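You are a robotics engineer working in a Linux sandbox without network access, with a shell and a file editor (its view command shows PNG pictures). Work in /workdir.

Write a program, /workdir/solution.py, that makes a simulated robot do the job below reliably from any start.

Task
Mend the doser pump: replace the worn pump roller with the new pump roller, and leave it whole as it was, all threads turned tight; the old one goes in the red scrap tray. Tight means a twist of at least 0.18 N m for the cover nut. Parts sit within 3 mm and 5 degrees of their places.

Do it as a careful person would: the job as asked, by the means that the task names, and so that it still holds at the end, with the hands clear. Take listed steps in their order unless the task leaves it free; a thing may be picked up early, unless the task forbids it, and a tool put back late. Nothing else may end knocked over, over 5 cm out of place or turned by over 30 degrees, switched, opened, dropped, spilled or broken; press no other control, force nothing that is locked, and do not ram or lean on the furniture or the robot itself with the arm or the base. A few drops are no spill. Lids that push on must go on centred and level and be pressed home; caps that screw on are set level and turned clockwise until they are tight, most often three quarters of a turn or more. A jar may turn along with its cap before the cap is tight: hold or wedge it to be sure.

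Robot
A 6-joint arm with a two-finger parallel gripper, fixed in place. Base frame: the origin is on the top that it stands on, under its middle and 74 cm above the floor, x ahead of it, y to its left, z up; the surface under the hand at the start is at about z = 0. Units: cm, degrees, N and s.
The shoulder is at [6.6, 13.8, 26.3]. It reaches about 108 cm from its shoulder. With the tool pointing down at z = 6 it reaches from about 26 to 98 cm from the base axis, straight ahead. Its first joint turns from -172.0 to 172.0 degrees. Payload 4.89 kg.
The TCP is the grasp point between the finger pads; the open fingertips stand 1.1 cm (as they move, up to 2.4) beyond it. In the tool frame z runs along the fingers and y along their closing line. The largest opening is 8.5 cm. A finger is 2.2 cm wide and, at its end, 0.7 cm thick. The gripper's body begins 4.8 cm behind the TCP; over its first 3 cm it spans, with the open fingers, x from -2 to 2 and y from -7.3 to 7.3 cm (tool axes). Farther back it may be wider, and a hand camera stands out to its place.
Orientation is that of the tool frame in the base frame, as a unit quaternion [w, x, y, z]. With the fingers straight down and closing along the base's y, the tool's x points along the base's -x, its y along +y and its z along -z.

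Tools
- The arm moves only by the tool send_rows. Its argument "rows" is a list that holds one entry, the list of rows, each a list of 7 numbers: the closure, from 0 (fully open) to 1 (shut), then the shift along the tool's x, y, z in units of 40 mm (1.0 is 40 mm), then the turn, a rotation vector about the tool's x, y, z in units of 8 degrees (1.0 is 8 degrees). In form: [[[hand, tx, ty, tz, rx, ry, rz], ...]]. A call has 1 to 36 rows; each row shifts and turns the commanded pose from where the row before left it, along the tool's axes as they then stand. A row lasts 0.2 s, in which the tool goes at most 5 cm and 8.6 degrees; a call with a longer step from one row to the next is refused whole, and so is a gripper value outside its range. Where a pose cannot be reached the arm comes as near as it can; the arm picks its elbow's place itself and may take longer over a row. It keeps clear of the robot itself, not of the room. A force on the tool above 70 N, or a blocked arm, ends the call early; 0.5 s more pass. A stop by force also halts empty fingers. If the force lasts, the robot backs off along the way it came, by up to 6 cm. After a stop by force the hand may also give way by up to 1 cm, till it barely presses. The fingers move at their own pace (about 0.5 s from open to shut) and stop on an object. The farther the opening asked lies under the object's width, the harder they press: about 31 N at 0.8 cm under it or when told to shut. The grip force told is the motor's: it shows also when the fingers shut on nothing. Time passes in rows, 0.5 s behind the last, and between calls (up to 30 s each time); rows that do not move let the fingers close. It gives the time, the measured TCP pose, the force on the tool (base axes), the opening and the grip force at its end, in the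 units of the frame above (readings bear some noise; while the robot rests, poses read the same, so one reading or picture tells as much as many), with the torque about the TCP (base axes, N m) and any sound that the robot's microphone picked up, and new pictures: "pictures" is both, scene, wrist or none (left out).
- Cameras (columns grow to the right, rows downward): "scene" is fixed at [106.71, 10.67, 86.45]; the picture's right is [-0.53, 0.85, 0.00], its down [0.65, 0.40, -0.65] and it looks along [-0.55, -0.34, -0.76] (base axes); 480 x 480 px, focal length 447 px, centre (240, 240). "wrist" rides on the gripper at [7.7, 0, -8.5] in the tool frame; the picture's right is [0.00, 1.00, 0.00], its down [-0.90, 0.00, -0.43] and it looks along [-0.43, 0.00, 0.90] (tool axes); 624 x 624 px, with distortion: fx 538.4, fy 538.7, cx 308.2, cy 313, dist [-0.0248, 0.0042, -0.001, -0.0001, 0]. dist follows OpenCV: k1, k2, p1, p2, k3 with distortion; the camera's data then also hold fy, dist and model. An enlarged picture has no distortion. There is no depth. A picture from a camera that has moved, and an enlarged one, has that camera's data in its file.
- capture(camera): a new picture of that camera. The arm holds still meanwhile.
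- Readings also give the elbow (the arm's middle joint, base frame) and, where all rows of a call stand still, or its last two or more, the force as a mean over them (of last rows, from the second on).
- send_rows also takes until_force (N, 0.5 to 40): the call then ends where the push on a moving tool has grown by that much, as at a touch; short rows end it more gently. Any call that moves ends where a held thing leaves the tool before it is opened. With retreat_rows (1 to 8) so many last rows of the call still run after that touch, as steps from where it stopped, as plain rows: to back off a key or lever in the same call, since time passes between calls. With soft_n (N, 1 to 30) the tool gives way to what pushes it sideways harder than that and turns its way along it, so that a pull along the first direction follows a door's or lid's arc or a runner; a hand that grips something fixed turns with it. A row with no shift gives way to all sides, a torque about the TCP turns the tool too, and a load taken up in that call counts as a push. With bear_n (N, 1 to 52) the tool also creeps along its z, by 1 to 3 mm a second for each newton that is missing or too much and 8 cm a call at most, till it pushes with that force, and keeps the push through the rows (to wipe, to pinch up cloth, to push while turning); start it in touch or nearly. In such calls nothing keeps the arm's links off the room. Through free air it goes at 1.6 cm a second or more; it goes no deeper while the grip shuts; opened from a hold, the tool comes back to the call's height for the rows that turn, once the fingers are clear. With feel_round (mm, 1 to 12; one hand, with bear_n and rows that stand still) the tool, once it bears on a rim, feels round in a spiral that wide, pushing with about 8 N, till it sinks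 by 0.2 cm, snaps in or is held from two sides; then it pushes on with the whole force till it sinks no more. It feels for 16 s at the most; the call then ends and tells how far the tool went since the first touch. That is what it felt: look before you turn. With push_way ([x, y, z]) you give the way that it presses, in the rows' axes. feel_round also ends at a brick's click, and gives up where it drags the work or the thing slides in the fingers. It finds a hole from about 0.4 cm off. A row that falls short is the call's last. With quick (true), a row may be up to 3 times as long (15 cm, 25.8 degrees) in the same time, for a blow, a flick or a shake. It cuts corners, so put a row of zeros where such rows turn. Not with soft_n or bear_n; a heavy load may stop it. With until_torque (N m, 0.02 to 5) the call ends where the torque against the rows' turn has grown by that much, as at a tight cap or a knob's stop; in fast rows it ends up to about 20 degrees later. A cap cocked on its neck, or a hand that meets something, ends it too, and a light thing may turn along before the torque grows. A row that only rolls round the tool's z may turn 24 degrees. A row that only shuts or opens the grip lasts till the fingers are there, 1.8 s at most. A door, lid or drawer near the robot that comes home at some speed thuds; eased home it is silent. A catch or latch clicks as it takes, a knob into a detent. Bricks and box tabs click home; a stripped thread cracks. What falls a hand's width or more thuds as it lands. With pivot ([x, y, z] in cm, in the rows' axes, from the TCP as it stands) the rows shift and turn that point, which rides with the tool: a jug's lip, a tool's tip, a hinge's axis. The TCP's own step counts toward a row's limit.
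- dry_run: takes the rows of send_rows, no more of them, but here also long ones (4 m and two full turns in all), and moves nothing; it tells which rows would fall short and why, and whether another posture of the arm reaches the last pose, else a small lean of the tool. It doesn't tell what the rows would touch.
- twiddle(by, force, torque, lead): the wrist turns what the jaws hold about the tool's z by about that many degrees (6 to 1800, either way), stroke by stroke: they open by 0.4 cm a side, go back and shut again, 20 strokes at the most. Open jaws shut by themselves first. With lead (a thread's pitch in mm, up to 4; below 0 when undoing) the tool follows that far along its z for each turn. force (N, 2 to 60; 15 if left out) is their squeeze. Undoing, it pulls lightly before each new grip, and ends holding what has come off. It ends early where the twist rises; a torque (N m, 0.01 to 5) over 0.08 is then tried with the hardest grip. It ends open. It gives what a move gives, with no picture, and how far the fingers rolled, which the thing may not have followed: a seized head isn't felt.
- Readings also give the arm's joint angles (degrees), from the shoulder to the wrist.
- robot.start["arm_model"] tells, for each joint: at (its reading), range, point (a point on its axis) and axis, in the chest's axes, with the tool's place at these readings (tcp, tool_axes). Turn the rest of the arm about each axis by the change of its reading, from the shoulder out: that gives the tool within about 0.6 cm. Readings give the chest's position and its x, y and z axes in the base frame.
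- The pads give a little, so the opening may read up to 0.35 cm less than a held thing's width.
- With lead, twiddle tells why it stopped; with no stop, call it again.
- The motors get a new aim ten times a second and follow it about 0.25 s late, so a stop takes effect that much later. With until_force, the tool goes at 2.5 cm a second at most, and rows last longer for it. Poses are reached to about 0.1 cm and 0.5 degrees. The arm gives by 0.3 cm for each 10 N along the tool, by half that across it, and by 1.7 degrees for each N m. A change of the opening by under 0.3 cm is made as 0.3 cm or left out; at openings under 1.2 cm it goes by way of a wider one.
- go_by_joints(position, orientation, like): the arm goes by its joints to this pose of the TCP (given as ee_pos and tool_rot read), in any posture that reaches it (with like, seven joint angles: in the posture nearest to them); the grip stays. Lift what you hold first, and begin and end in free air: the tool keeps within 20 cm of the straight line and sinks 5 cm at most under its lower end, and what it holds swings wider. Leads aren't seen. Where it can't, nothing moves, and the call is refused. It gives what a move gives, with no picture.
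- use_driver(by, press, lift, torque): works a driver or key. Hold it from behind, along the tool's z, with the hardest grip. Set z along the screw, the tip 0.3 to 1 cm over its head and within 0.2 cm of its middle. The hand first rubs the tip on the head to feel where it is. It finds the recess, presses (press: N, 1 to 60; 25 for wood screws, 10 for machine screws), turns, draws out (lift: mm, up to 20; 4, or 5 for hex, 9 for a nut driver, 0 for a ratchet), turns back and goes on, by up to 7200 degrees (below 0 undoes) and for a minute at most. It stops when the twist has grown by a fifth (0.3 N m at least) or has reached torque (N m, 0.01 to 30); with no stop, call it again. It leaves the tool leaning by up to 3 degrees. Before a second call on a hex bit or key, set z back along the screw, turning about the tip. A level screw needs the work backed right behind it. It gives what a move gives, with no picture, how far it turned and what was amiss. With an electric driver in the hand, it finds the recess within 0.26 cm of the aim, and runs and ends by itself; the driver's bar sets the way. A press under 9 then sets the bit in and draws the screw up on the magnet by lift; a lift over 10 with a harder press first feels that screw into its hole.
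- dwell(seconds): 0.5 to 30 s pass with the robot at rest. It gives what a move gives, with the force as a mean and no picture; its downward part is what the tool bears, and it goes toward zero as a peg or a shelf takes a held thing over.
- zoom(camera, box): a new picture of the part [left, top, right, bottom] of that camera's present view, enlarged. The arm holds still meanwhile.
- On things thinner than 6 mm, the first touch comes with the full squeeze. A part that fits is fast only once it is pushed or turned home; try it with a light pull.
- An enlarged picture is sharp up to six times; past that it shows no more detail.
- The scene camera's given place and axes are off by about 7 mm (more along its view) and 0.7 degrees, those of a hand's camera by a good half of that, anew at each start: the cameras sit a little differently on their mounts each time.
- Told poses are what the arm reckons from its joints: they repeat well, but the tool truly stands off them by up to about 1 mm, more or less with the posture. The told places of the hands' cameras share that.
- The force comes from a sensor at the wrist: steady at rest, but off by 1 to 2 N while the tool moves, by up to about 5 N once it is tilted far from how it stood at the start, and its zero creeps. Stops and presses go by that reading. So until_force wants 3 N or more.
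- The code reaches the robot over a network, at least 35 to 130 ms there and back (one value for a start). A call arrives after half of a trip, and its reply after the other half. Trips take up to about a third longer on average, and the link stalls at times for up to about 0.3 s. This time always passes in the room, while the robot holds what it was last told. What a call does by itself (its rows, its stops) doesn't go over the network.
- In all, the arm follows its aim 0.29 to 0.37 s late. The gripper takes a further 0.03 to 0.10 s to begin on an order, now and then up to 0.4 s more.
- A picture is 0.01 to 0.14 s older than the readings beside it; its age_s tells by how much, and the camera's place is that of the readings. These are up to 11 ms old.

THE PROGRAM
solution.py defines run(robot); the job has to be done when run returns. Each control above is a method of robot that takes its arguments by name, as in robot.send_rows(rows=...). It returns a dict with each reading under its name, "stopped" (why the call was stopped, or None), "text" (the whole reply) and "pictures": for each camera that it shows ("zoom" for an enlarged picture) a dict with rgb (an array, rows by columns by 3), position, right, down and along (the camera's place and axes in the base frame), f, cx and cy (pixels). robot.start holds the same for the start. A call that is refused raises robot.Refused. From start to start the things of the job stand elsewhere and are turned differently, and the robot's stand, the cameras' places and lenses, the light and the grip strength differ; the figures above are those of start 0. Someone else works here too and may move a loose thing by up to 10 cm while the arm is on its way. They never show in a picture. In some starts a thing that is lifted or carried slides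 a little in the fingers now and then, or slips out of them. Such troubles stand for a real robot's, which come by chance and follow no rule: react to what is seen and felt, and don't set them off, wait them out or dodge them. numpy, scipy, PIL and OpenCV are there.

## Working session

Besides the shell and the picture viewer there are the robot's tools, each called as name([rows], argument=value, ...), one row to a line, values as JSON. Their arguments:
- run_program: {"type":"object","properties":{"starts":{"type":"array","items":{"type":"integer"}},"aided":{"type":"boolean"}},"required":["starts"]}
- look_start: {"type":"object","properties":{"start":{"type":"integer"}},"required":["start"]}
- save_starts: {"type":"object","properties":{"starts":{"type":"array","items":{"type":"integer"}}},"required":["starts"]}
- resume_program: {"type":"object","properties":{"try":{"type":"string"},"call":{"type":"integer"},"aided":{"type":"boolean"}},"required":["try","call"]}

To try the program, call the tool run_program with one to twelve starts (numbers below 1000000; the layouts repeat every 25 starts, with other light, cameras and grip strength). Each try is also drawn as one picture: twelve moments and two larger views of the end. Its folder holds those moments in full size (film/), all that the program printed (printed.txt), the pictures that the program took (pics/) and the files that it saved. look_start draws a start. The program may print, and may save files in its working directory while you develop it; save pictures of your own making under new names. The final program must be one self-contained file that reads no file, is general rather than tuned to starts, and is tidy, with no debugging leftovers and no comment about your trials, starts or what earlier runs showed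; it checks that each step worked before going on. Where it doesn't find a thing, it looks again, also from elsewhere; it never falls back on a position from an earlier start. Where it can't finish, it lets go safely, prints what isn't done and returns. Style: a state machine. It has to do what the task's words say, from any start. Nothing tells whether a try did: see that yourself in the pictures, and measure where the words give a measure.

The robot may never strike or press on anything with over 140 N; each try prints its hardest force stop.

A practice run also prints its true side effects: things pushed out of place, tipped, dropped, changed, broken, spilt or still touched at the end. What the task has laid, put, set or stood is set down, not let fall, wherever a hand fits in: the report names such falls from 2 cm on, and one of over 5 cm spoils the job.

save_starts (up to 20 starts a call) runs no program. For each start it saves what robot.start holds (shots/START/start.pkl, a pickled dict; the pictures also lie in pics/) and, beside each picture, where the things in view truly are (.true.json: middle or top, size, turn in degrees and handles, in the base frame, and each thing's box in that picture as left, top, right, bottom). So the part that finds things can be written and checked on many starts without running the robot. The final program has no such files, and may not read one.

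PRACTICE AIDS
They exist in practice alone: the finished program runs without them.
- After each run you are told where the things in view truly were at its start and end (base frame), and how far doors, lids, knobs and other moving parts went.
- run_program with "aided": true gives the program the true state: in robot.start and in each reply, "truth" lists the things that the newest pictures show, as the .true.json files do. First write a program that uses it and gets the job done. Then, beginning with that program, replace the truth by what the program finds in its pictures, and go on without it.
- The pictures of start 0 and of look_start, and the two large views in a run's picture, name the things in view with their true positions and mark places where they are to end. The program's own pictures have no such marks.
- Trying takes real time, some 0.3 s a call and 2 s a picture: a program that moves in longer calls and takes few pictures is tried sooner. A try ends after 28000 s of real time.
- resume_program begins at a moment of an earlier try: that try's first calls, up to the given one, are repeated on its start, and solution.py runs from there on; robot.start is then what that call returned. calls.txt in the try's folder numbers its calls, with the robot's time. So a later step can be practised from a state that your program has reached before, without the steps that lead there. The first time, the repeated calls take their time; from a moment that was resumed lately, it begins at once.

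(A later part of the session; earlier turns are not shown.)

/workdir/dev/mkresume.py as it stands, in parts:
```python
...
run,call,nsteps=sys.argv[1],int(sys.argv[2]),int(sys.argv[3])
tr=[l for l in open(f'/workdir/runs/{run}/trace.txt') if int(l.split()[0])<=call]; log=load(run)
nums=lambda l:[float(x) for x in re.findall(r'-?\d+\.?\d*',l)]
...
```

run_program(starts=[100,101,102,103,104,105,106,107,108,109,110,111], aided=false)

```text
start 100: the program ran to its end; ended at 888 s after 398 calls; force stops 0; side effects: none; picture: runs/025_start100/film.png
truly, at the start (base frame, cm): doser pump middle [53.8, -18.3, 4.8], turned -172.0 degrees; pump roller middle [78.2, -17.8, 2.0], turned 27.0 degrees; pump roller middle [54.3, -21.7, 7.4], turned -172.0 degrees; rotor bridge middle [54.0, -19.3, 9.7], turned -172.0 degrees; pump cover middle [54.0, -19.3, 9.4], turned -172.0 degrees; cover nut middle [60.7, -18.3, 9.6], turned -172.0 degrees; cover nut middle [47.3, -20.3, 9.6], turned -172.0 degrees; worn pump roller middle [53.6, -16.8, 7.4], turned -172.0 degrees; doser scrap tray top [31.5, -23.2, 0.4], turned 164.0 degrees; amber cup middle [35.5, -47.0, 4.6], turned -4.0 degrees; red scrap tray middle [31.5, -23.2, 1.5], turned 164.0 degrees
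truly, at the end (base frame, cm): doser pump middle [53.7, -18.2, 4.8], turned -173.0 degrees; pump roller middle [53.5, -16.6, 7.4], turned -41.0 degrees; pump roller middle [54.2, -21.6, 7.4], turned -173.0 degrees; rotor bridge middle [53.8, -19.2, 9.7], turned -173.0 degrees; pump cover middle [53.9, -19.1, 9.4], turned -173.0 degrees; cover nut middle [60.6, -18.3, 9.6], turned 98.0 degrees; cover nut middle [47.1, -20.0, 9.6], turned -43.0 degrees; worn pump roller middle [31.6, -23.3, 1.6], turned -60.0 degrees; doser scrap tray top [31.5, -23.2, 0.4], turned 164.0 degrees; red scrap tray middle [31.5, -23.2, 1.5], turned 164.0 degrees; amber cup middle [35.5, -47.0, 4.6], turned -4.0 degrees; doser pump leaflet middle [73.0, -51.0, 13.3], turned -179.0 degrees
The pump is mended.
real 1835 retries 0

start 101: the program ran to its end; ended at 917 s after 416 calls; force stops 0; side effects: none; picture: runs/025_start101/film.png
truly, at the start (base frame, cm): doser pump middle [54.6, -30.4, 4.8], turned -170.0 degrees; pump roller middle [52.7, -6.7, 1.2], turned -177.0 degrees; pump roller middle [55.2, -33.9, 7.4], turned -170.0 degrees; rotor bridge middle [54.8, -31.4, 9.7], turned -170.0 degrees; pump cover middle [54.8, -31.4, 9.4], turned -170.0 degrees; cover nut middle [61.5, -30.2, 9.6], turned -170.0 degrees; cover nut middle [48.1, -32.6, 9.6], turned -170.0 degrees; worn pump roller middle [54.3, -29.0, 7.4], turned -170.0 degrees; doser scrap tray top [28.4, -23.8, 0.4], turned 158.0 degrees; red scrap tray middle [28.4, -23.8, 1.5], turned 158.0 degrees; amber cup middle [35.5, -47.0, 4.6], turned -4.0 degrees
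truly, at the end (base frame, cm): doser pump middle [54.5, -30.3, 4.8], turned -170.0 degrees; pump roller middle [54.3, -28.8, 7.4], turned -139.0 degrees; pump roller middle [55.1, -33.8, 7.4], turned -170.0 degrees; rotor bridge middle [54.7, -31.3, 9.7], turned -170.0 degrees; pump cover middle [54.6, -31.3, 9.4], turned -170.0 degrees; cover nut middle [61.4, -30.2, 9.6], turned -62.0 degrees; cover nut middle [48.0, -32.4, 9.6], turned -111.0 degrees; worn pump roller middle [28.4, -23.9, 1.6], turned -45.0 degrees; doser scrap tray top [28.4, -23.8, 0.4], turned 158.0 degrees; amber cup middle [35.5, -47.0, 4.6], turned -4.0 degrees; doser pump leaflet middle [77.3, -53.1, 13.3], turned -177.0 degrees; red scrap tray middle [28.4, -23.8, 1.5], turned 158.0 degrees; yellow parts board middle [83.4, -26.4, 1.1], turned 172.0 degrees
The pump is mended.
real 1830 retries 1

start 102: the program ran to its end; ended at 895 s after 396 calls; force stops 0; side effects: none; picture: runs/025_start102/film.png
truly, at the start (base frame, cm): doser pump middle [55.5, -31.5, 4.8], turned 178.0 degrees; pump roller middle [60.4, -3.3, 1.2], turned 141.0 degrees; pump roller middle [55.4, -35.0, 7.4], turned 178.0 degrees; rotor bridge middle [55.5, -32.5, 9.7], turned 178.0 degrees; pump cover middle [55.5, -32.5, 9.4], turned 178.0 degrees; cover nut middle [62.3, -32.8, 9.6], turned 178.0 degrees; cover nut middle [48.7, -32.3, 9.6], turned 178.0 degrees; worn pump roller middle [55.6, -30.0, 7.4], turned 178.0 degrees; doser scrap tray top [30.7, -21.2, 0.4], turned 32.0 degrees
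truly, at the end (base frame, cm): doser pump middle [55.5, -31.5, 4.8], turned 177.0 degrees; pump roller middle [55.5, -30.0, 7.4], turned 155.0 degrees; pump roller middle [55.3, -35.0, 7.4], turned 177.0 degrees; rotor bridge middle [55.4, -32.5, 9.7], turned 177.0 degrees; pump cover middle [55.5, -32.6, 9.4], turned 177.0 degrees; cover nut middle [62.2, -32.9, 9.6], turned -64.0 degrees; cover nut middle [48.6, -32.2, 9.6], turned -74.0 degrees; worn pump roller middle [30.5, -21.2, 1.6], turned -90.0 degrees; doser scrap tray top [30.7, -21.2, 0.4], turned 32.0 degrees; amber cup middle [35.5, -47.0, 4.6], turned -4.0 degrees; doser pump leaflet middle [76.2, -52.9, 13.3], turned -177.0 degrees; red scrap tray middle [30.7, -21.2, 1.5], turned 32.0 degrees
The pump is mended.
real 1835 retries 0

start 103: the program ran to its end; ended at 983 s after 432 calls; force stops 0; side effects: none; picture: runs/025_start103/film.png
truly, at the start (base frame, cm): doser pump middle [37.9, 3.1, 4.8], turned -82.0 degrees; pump roller middle [25.1, 22.7, 2.0], turned -127.0 degrees; pump roller middle [41.4, 3.5, 7.4], turned -82.0 degrees; rotor bridge middle [38.9, 3.2, 9.7], turned -82.0 degrees; pump cover middle [38.9, 3.2, 9.4], turned -82.0 degrees; cover nut middle [38.0, 9.9, 9.6], turned -82.0 degrees; cover nut middle [39.8, -3.6, 9.6], turned -82.0 degrees; worn pump roller middle [36.4, 2.9, 7.4], turned -82.0 degrees; doser scrap tray top [56.0, -26.8, 0.4], turned -77.0 degrees; amber cup middle [68.2, -1.7, 4.6], turned 131.0 degrees; doser pump leaflet middle [45.9, 29.4, 13.3], turned -44.0 degrees; red scrap tray middle [56.0, -26.8, 1.5], turned -77.0 degrees
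truly, at the end (base frame, cm): doser pump middle [37.8, 2.9, 4.8], turned -82.0 degrees; pump roller middle [36.3, 2.7, 7.4], turned -163.0 degrees; pump roller middle [41.2, 3.4, 7.4], turned -82.0 degrees; rotor bridge middle [38.7, 3.0, 9.7], turned -81.0 degrees; pump cover middle [38.8, 3.0, 9.4], turned -82.0 degrees; cover nut middle [37.8, 9.8, 9.6], turned 67.0 degrees; cover nut middle [39.8, -3.7, 9.6], turned 133.0 degrees; worn pump roller middle [56.1, -26.9, 1.6], turned 165.0 degrees; doser scrap tray top [56.0, -26.8, 0.4], turned -77.0 degrees; doser pump leaflet middle [45.9, 29.4, 13.3], turned -44.0 degrees; amber cup middle [68.2, -1.7, 4.6], turned 131.0 degrees; yellow parts board middle [16.3, 18.7, 1.1], turned -50.0 degrees
The pump is mended.
real 2057 retries 2

start 104: the program ran to its end; ended at 879 s after 398 calls; force stops 0; side effects: none; picture: runs/025_start104/film.png
truly, at the start (base frame, cm): doser pump middle [54.1, -14.1, 4.8], turned -101.0 degrees; pump roller middle [66.3, -27.9, 1.2], turned 81.0 degrees; pump roller middle [57.5, -14.7, 7.4], turned -101.0 degrees; rotor bridge middle [55.1, -14.2, 9.7], turned -101.0 degrees; pump cover middle [55.1, -14.2, 9.4], turned -101.0 degrees; cover nut middle [56.4, -7.6, 9.6], turned -101.0 degrees; cover nut middle [53.7, -20.9, 9.6], turned -101.0 degrees; worn pump roller middle [52.6, -13.8, 7.4], turned -101.0 degrees; doser scrap tray top [31.2, -21.9, 0.4], turned 172.0 degrees; amber cup middle [35.5, -47.0, 4.6], turned -4.0 degrees; red scrap tray middle [31.2, -21.9, 1.5], turned 172.0 degrees; doser pump leaflet middle [74.7, -53.5, 13.3], turned 175.0 degrees; yellow parts board middle [83.3, -20.6, 1.1], turned -175.0 degrees
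truly, at the end (base frame, cm): doser pump middle [54.0, -14.0, 4.8], turned -101.0 degrees; pump roller middle [52.5, -13.7, 7.4], turned 70.0 degrees; pump roller middle [57.4, -14.7, 7.4], turned -101.0 degrees; rotor bridge middle [55.0, -14.2, 9.7], turned -101.0 degrees; pump cover middle [54.9, -14.2, 9.4], turned -101.0 degrees; cover nut middle [56.2, -7.5, 9.6], turned 151.0 degrees; cover nut middle [53.7, -20.9, 9.6], turned 25.0 degrees; worn pump roller middle [31.2, -22.0, 1.6], turned 157.0 degrees; doser scrap tray top [31.2, -21.9, 0.4], turned 172.0 degrees; red scrap tray middle [31.2, -21.9, 1.5], turned 172.0 degrees; yellow parts board middle [83.3, -20.6, 1.1], turned -175.0 degrees
The pump is mended.
real 1772 retries 0

start 105: the program ran to its end; ended at 857 s after 394 calls; force stops 0; side effects: none; picture: runs/025_start105/film.png
truly, at the start (base frame, cm): doser pump middle [58.1, -13.0, 4.8], turned 176.0 degrees; pump roller middle [55.1, -28.3, 1.2], turned 47.0 degrees; pump roller middle [57.8, -16.5, 7.4], turned 176.0 degrees; rotor bridge middle [58.0, -14.0, 9.7], turned 176.0 degrees; pump cover middle [58.0, -14.0, 9.4], turned 176.0 degrees; cover nut middle [64.8, -14.4, 9.6], turned 176.0 degrees; cover nut middle [51.2, -13.5, 9.6], turned 176.0 degrees; worn pump roller middle [58.2, -11.5, 7.4], turned 176.0 degrees; doser scrap tray top [31.4, -23.7, 0.4], turned 89.0 degrees; red scrap tray middle [31.4, -23.7, 1.5], turned 89.0 degrees; doser pump leaflet middle [72.2, -48.6, 13.3], turned -177.0 degrees; amber cup middle [35.5, -47.0, 4.6], turned -4.0 degrees
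truly, at the end (base frame, cm): doser pump middle [57.9, -13.0, 4.8], turned 176.0 degrees; pump roller middle [58.1, -11.5, 7.4], turned 89.0 degrees; pump roller middle [57.7, -16.5, 7.4], turned 176.0 degrees; rotor bridge middle [57.9, -14.0, 9.7], turned 176.0 degrees; pump cover middle [57.9, -14.0, 9.4], turned 176.0 degrees; cover nut middle [64.6, -14.5, 9.6], turned 123.0 degrees; cover nut middle [51.1, -13.5, 9.6], turned -124.0 degrees; worn pump roller middle [31.5, -23.5, 1.6], turned -89.0 degrees; doser scrap tray top [31.4, -23.7, 0.4], turned 89.0 degrees; yellow parts board middle [84.4, -20.7, 1.1], turned 173.0 degrees; red scrap tray middle [31.4, -23.7, 1.5], turned 89.0 degrees; doser pump leaflet middle [72.2, -48.6, 13.3], turned -177.0 degrees
The pump is mended.
real 1745 retries 0

start 106: the program ran to its end; ended at 895 s after 393 calls; force stops 0; side effects: none; picture: runs/025_start106/film.png
truly, at the start (base frame, cm): doser pump middle [44.6, -5.0, 4.8], turned -82.0 degrees; pump roller middle [35.3, 13.3, 2.0], turned 95.0 degrees; pump roller middle [48.0, -4.5, 7.4], turned -82.0 degrees; rotor bridge middle [45.6, -4.9, 9.7], turned -82.0 degrees; pump cover middle [45.6, -4.9, 9.4], turned -82.0 degrees; cover nut middle [44.6, 1.9, 9.6], turned -82.0 degrees; cover nut middle [46.5, -11.6, 9.6], turned -82.0 degrees; worn pump roller middle [43.1, -5.2, 7.4], turned -82.0 degrees; doser scrap tray top [61.3, -32.2, 0.4], turned 142.0 degrees; doser pump leaflet middle [52.3, 24.1, 13.3], turned -46.0 degrees; yellow parts board middle [24.7, 13.1, 1.1], turned -34.0 degrees
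truly, at the end (base frame, cm): doser pump middle [44.4, -5.0, 4.8], turned -82.0 degrees; pump roller middle [42.9, -5.2, 7.4], turned -47.0 degrees; pump roller middle [47.9, -4.5, 7.4], turned -82.0 degrees; rotor bridge middle [45.4, -4.8, 9.7], turned -81.0 degrees; pump cover middle [45.5, -4.8, 9.4], turned -82.0 degrees; cover nut middle [44.4, 1.9, 9.6], turned 170.0 degrees; cover nut middle [46.4, -11.5, 9.6], turned -3.0 degrees; worn pump roller middle [61.2, -32.2, 1.6], turned 105.0 degrees; doser scrap tray top [61.3, -32.2, 0.4], turned 142.0 degrees; doser pump leaflet middle [52.3, 24.1, 13.3], turned -46.0 degrees; amber cup middle [75.3, -8.8, 4.6], turned 131.0 degrees; yellow parts board middle [24.7, 13.1, 1.1], turned -34.0 degrees
The pump is mended.
real 1866 retries 0

start 107: the program ran to its end; ended at 872 s after 394 calls; force stops 0; side effects: none; picture: runs/025_start107/film.png
truly, at the start (base frame, cm): doser pump middle [60.2, -21.9, 4.8], turned -158.0 degrees; pump roller middle [64.9, -36.6, 1.2], turned 178.0 degrees; pump roller middle [61.5, -25.2, 7.4], turned -158.0 degrees; rotor bridge middle [60.6, -22.8, 9.7], turned -158.0 degrees; pump cover middle [60.6, -22.8, 9.4], turned -158.0 degrees; cover nut middle [66.9, -20.3, 9.6], turned -158.0 degrees; cover nut middle [54.3, -25.4, 9.6], turned -158.0 degrees; worn pump roller middle [59.7, -20.5, 7.4], turned -158.0 degrees; doser scrap tray top [29.5, -23.9, 0.4], turned -162.0 degrees; amber cup middle [35.5, -47.0, 4.6], turned -4.0 degrees; red scrap tray middle [29.5, -23.9, 1.5], turned -162.0 degrees; glass cloth middle [-0.1, -34.0, 2.4], its own corners [[8.4, -28.8, 1.3], [4.0, -41.6, 0.1], [-2.1, -34.6, 5.8], [-8.5, -20.9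, 0.2]], 25% lying open
truly, at the end (base frame, cm): doser pump middle [60.1, -21.8, 4.8], turned -159.0 degrees; pump roller middle [59.6, -20.4, 7.4], turned -134.0 degrees; pump roller middle [61.3, -25.1, 7.4], turned -159.0 degrees; rotor bridge middle [60.5, -22.8, 9.7], turned -159.0 degrees; pump cover middle [60.5, -22.8, 9.4], turned -159.0 degrees; cover nut middle [66.8, -20.3, 9.6], turned 82.0 degrees; cover nut middle [54.1, -25.2, 9.6], turned -106.0 degrees; worn pump roller middle [29.4, -23.9, 1.6], turned -43.0 degrees; doser scrap tray top [29.5, -23.9, 0.4], turned -162.0 degrees; doser pump leaflet middle [71.8, -54.9, 13.3], turned 180.0 degrees; yellow parts board middle [86.8, -23.7, 1.1], turned -164.0 degrees
The pump is mended.
real 1801 retries 0

start 108: the program ran to its end; ended at 1038 s after 474 calls; force stops 0; side effects: none; picture: runs/025_start108/film.png
truly, at the start (base frame, cm): doser pump middle [44.6, -10.5, 4.8], turned -83.0 degrees; pump roller middle [43.2, 6.9, 1.2], turned 50.0 degrees; pump roller middle [48.1, -10.1, 7.4], turned -83.0 degrees; rotor bridge middle [45.6, -10.4, 9.7], turned -83.0 degrees; pump cover middle [45.6, -10.4, 9.4], turned -83.0 degrees; cover nut middle [44.8, -3.7, 9.6], turned -83.0 degrees; cover nut middle [46.4, -17.2, 9.6], turned -83.0 degrees; worn pump roller middle [43.1, -10.7, 7.4], turned -83.0 degrees; doser scrap tray top [63.8, -35.6, 0.4], turned -14.0 degrees; red scrap tray middle [63.8, -35.6, 1.5], turned -14.0 degrees
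truly, at the end (base frame, cm): doser pump middle [44.5, -10.5, 4.8], turned -83.0 degrees; pump roller middle [43.1, -10.7, 7.4], turned 44.0 degrees; pump roller middle [48.0, -10.0, 7.4], turned -83.0 degrees; rotor bridge middle [45.5, -10.4, 9.7], turned -83.0 degrees; pump cover middle [45.5, -10.3, 9.4], turned -83.0 degrees; cover nut middle [44.7, -3.6, 9.6], turned -155.0 degrees; cover nut middle [46.4, -17.1, 9.6], turned 25.0 degrees; worn pump roller middle [63.7, -35.8, 1.6], turned 173.0 degrees; doser scrap tray top [63.8, -35.6, 0.4], turned -14.0 degrees; doser pump leaflet middle [54.4, 21.2, 13.3], turned -45.0 degrees; amber cup middle [75.3, -8.8, 4.6], turned 131.0 degrees; yellow parts board middle [28.3, 8.3, 1.1], turned -39.0 degrees
The pump is mended.
real 2057 retries 4

start 109: the program ran to its end; ended at 928 s after 427 calls; force stops 0; side effects: none; picture: runs/025_start109/film.png
truly, at the start (base frame, cm): doser pump middle [40.8, -15.2, 4.8], turned -79.0 degrees; pump roller middle [48.7, -1.8, 1.2], turned 21.0 degrees; pump roller middle [44.3, -14.5, 7.4], turned -79.0 degrees; rotor bridge middle [41.8, -15.0, 9.7], turned -79.0 degrees; pump cover middle [41.8, -15.0, 9.4], turned -79.0 degrees; cover nut middle [40.5, -8.3, 9.6], turned -79.0 degrees; cover nut middle [43.1, -21.7, 9.6], turned -79.0 degrees; worn pump roller middle [39.4, -15.4, 7.4], turned -79.0 degrees; doser scrap tray top [62.1, -30.4, 0.4], turned -46.0 degrees
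truly, at the end (base frame, cm): doser pump middle [40.5, -15.0, 4.8], turned -79.0 degrees; pump roller middle [39.1, -15.2, 7.4], turned -101.0 degrees; pump roller middle [43.9, -14.3, 7.4], turned -80.0 degrees; rotor bridge middle [41.5, -14.8, 9.7], turned -79.0 degrees; pump cover middle [41.6, -14.8, 9.4], turned -79.0 degrees; cover nut middle [40.3, -8.1, 9.6], turned 179.0 degrees; cover nut middle [42.8, -21.5, 9.6], turned 17.0 degrees; worn pump roller middle [62.0, -30.2, 1.6], turned 164.0 degrees; doser scrap tray top [62.1, -30.4, 0.4], turned -46.0 degrees; red scrap tray middle [62.1, -30.4, 1.5], turned -46.0 degrees; amber cup middle [71.8, -5.3, 4.6], turned 131.0 degrees
The pump is mended.
real 1892 retries 2

start 110: the program ran to its end; ended at 907 s after 403 calls; force stops 0; side effects: none; picture: runs/025_start110/film.png
truly, at the start (base frame, cm): doser pump middle [53.6, -5.1, 4.8], turned -180.0 degrees; pump roller middle [71.4, -30.8, 2.0], turned -151.0 degrees; pump roller middle [53.6, -8.6, 7.4], turned -180.0 degrees; rotor bridge middle [53.6, -6.1, 9.7], turned -180.0 degrees; pump cover middle [53.6, -6.1, 9.4], turned -180.0 degrees; cover nut middle [60.4, -6.1, 9.6], turned -180.0 degrees; cover nut middle [46.8, -6.2, 9.6], turned -180.0 degrees; worn pump roller middle [53.6, -3.6, 7.4], turned -180.0 degrees; yellow parts board middle [81.0, -23.1, 1.1], turned 153.0 degrees
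truly, at the end (base frame, cm): doser pump middle [53.5, -5.1, 4.8], turned 180.0 degrees; pump roller middle [53.5, -3.6, 7.4], turned -63.0 degrees; pump roller middle [53.5, -8.6, 7.4], turned 180.0 degrees; rotor bridge middle [53.5, -6.1, 9.7], turned 180.0 degrees; pump cover middle [53.5, -6.1, 9.4], turned 180.0 degrees; cover nut middle [60.3, -6.1, 9.6], turned 113.0 degrees; cover nut middle [46.7, -6.1, 9.6], turned -52.0 degrees; red scrap tray middle [29.3, -23.3, 1.5], turned -148.0 degrees
The pump is mended.
real 1816 retries 1

start 111: the program ran to its end; ended at 859 s after 398 calls; force stops 0; side effects: none; picture: runs/025_start111/film.png
truly, at the start (base frame, cm): doser pump middle [48.4, -5.5, 4.8], turned -27.0 degrees; pump roller middle [33.5, 3.7, 1.2], turned 2.0 degrees; pump roller middle [50.0, -2.4, 7.4], turned -27.0 degrees; rotor bridge middle [48.9, -4.6, 9.7], turned -27.0 degrees; pump cover middle [48.9, -4.6, 9.4], turned -27.0 degrees; cover nut middle [42.8, -1.5, 9.6], turned -27.0 degrees; cover nut middle [54.9, -7.7, 9.6], turned -27.0 degrees; worn pump roller middle [47.7, -6.9, 7.4], turned -27.0 degrees; doser scrap tray top [57.9, -30.5, 0.4], turned -73.0 degrees; doser pump leaflet middle [48.9, 25.2, 13.3], turned -45.0 degrees
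truly, at the end (base frame, cm): doser pump middle [48.4, -5.4, 4.8], turned -27.0 degrees; pump roller middle [47.7, -6.8, 7.4], turned 50.0 degrees; pump roller middle [49.9, -2.3, 7.4], turned -27.0 degrees; rotor bridge middle [48.8, -4.6, 9.7], turned -27.0 degrees; pump cover middle [48.9, -4.5, 9.4], turned -27.0 degrees; cover nut middle [42.7, -1.5, 9.6], turned -142.0 degrees; cover nut middle [54.9, -7.6, 9.6], turned 52.0 degrees; worn pump roller middle [58.1, -30.6, 1.6], turned 165.0 degrees; doser scrap tray top [57.9, -30.5, 0.4], turned -73.0 degrees; amber cup middle [71.8, -5.3, 4.6], turned 131.0 degrees; doser pump leaflet middle [48.9, 25.2, 13.3], turned -45.0 degrees; red scrap tray middle [57.9, -30.5, 1.5], turned -73.0 degrees
The pump is mended.
real 1806 retries 0
```

```bash
cd /workdir; grep -H "retry" runs/025_*/trace.txt | sed 's/runs\/025_//;s/\/trace.txt//' | cut -c1-150; echo; grep -h twiddle runs/025_start10[01]/trace.txt | cut -c1-420; echo; grep -E "STEP worn" -A22 runs/025_start110/trace.txt | grep -v -- "-- " | cut -c1-150
```

```text
start101: 272 retry cover nut 1 keeps slipping from the fingers
start103: 268 retry cover nut 1 was not where it had been seen
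start103: 295 retry cover nut 1 could not be stood up
start108: 224 retry new roller could not be stood up
start108: 277 retry cover keeps slipping from the fingers
start108: 298 retry cover keeps slipping from the fingers
start108: 315 retry cover was not where it had been seen
start109: 204 retry new roller was not where it had been seen
start109: 283 retry cover nut 1 keeps slipping from the fingers
start110: 246 retry cover was not where it had been seen

 323 twiddle finger_gap: 3.83 | finger_force: 0.1 | joint angles: [-43.2, 13.0, 0.0, 128.7, 141.3, 89.8, 33.5] | elbow: [13.39, -6.0, 67.69] | chest position: [0.0, -0.01, 26.31] | chest axes: [[1.0, 0.0, 0.0], [0.0, 1.0, 0.0], [0.0, 0.0, 1.0]] | fingers rolled: 13.0 | strokes: 2 | stopped: the twist at the wrist rose to the torque asked for
 389 twiddle inger_gap: 3.83 | finger_force: 0.1 | joint angles: [-32.0, 25.5, 0.0, 109.5, 135.0, 90.0, 38.3] | elbow: [21.91, -9.09, 64.59] | chest position: [0.0, -0.01, 26.31] | chest axes: [[1.0, 0.0, 0.0], [0.0, 1.0, 0.0], [0.0, 0.0, 1.0]] | fingers rolled: 17.0 | strokes: 2 | stopped: the twist at the wrist rose to the torque asked for
 342 twiddle inger_gap: 3.84 | finger_force: 0.1 | joint angles: [-52.4, 20.9, 0.0, 117.1, 137.9, 89.9, 48.6] | elbow: [15.79, -11.58, 65.99] | chest position: [0.0, 0.01, 26.31] | chest axes: [[1.0, 0.0, 0.0], [0.0, 1.0, 0.0], [0.0, 0.0, 1.0]] | fingers rolled: 28.0 | strokes: 2 | stopped: the twist at the wrist rose to the torque asked for
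 407 twiddle  finger_gap: 3.84 | finger_force: 0.0 | joint angles: [-40.9, 31.3, 0.0, 99.7, 131.0, 90.0, 30.2] | elbow: [23.09, -13.91, 62.6] | chest position: [0.0, 0.01, 26.31] | chest axes: [[1.0, 0.0, 0.0], [0.0, 1.0, 0.0], [0.0, 0.0, 1.0]] | fingers rolled: 13.0 | strokes: 2 | stopped: the twist at the wrist rose to the torque asked for

 170 STEP worn roller tray
 174 pump [-0.03 0.04] -0.01 0.77
 174 brown 1.00 0.01
 176 pump [0.01 -0.04] -0.02 0.72
 179 took 2.48 [0.04 0.05 0.08] [1.30 0.00 1.80]
 190 held [0.71 0.68 0.74 0.40 0.72] [0.01 0.07 0.09] [-0.01 -1.06 -0.00]
 190 tray [29.12 -23.28 0.40] 52 52
 193 touch down False True [-0.04 0.06 -0.14] [0.10 1.10 1.00]
 197 check 0.88 [0.02 -0.03 0.03] 0.00
 197 STEP new roller pump
 201 examine 0.92 [-0.03 0.04 0.00] 0.00
 204 approach 0.83 [-0.02 0.04 -0.03] 0.00
```

View /workdir/runs/025_start110/film.png

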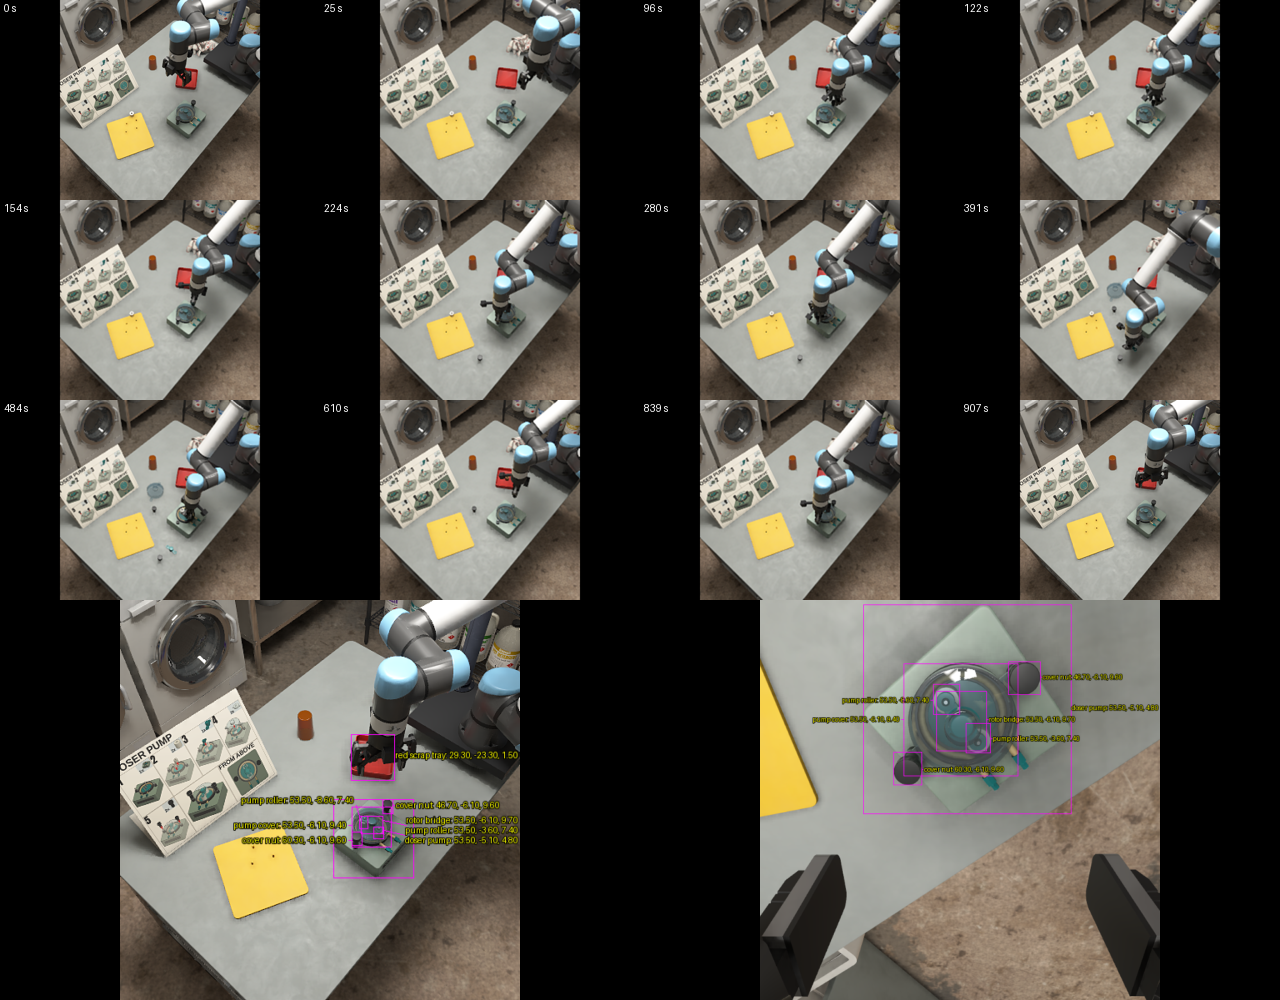

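```bash
cd /workdir && cat dev/final.sh && grep -n "score, pose = bench.sight_part" -n src/h_job.py && wc -l src/*.py
```

```text
#!/bin/bash
cd /workdir; python - <<'P'
import glob,re
s='\n\n\n'.join(open(f).read().strip('\n') for f in sorted(glob.glob('src/*.py')))+'\n'
s=''.join(l for l in s.splitlines(True) if not re.match(r'\s*LOG\(',l) and '# DEV' not in l)
open('solution.py','w').write(s)
P
python dev/lint.py; awk 'length>120{print FILENAME": "FNR}' solution.py; grep -nE "LOG|DEV|truth|open\(['\"]" solution.py; wc -l solution.py; md5sum solution.py
579:            score, pose = bench.sight_part(part, views)
  104 src/a_head.py
  136 src/b_shape.py
  237 src/c_view.py
  131 src/d_find.py
   37 src/e_chart.py
  165 src/f_arm.py
  251 src/g_bench.py
  642 src/h_job.py
 1703 total
```

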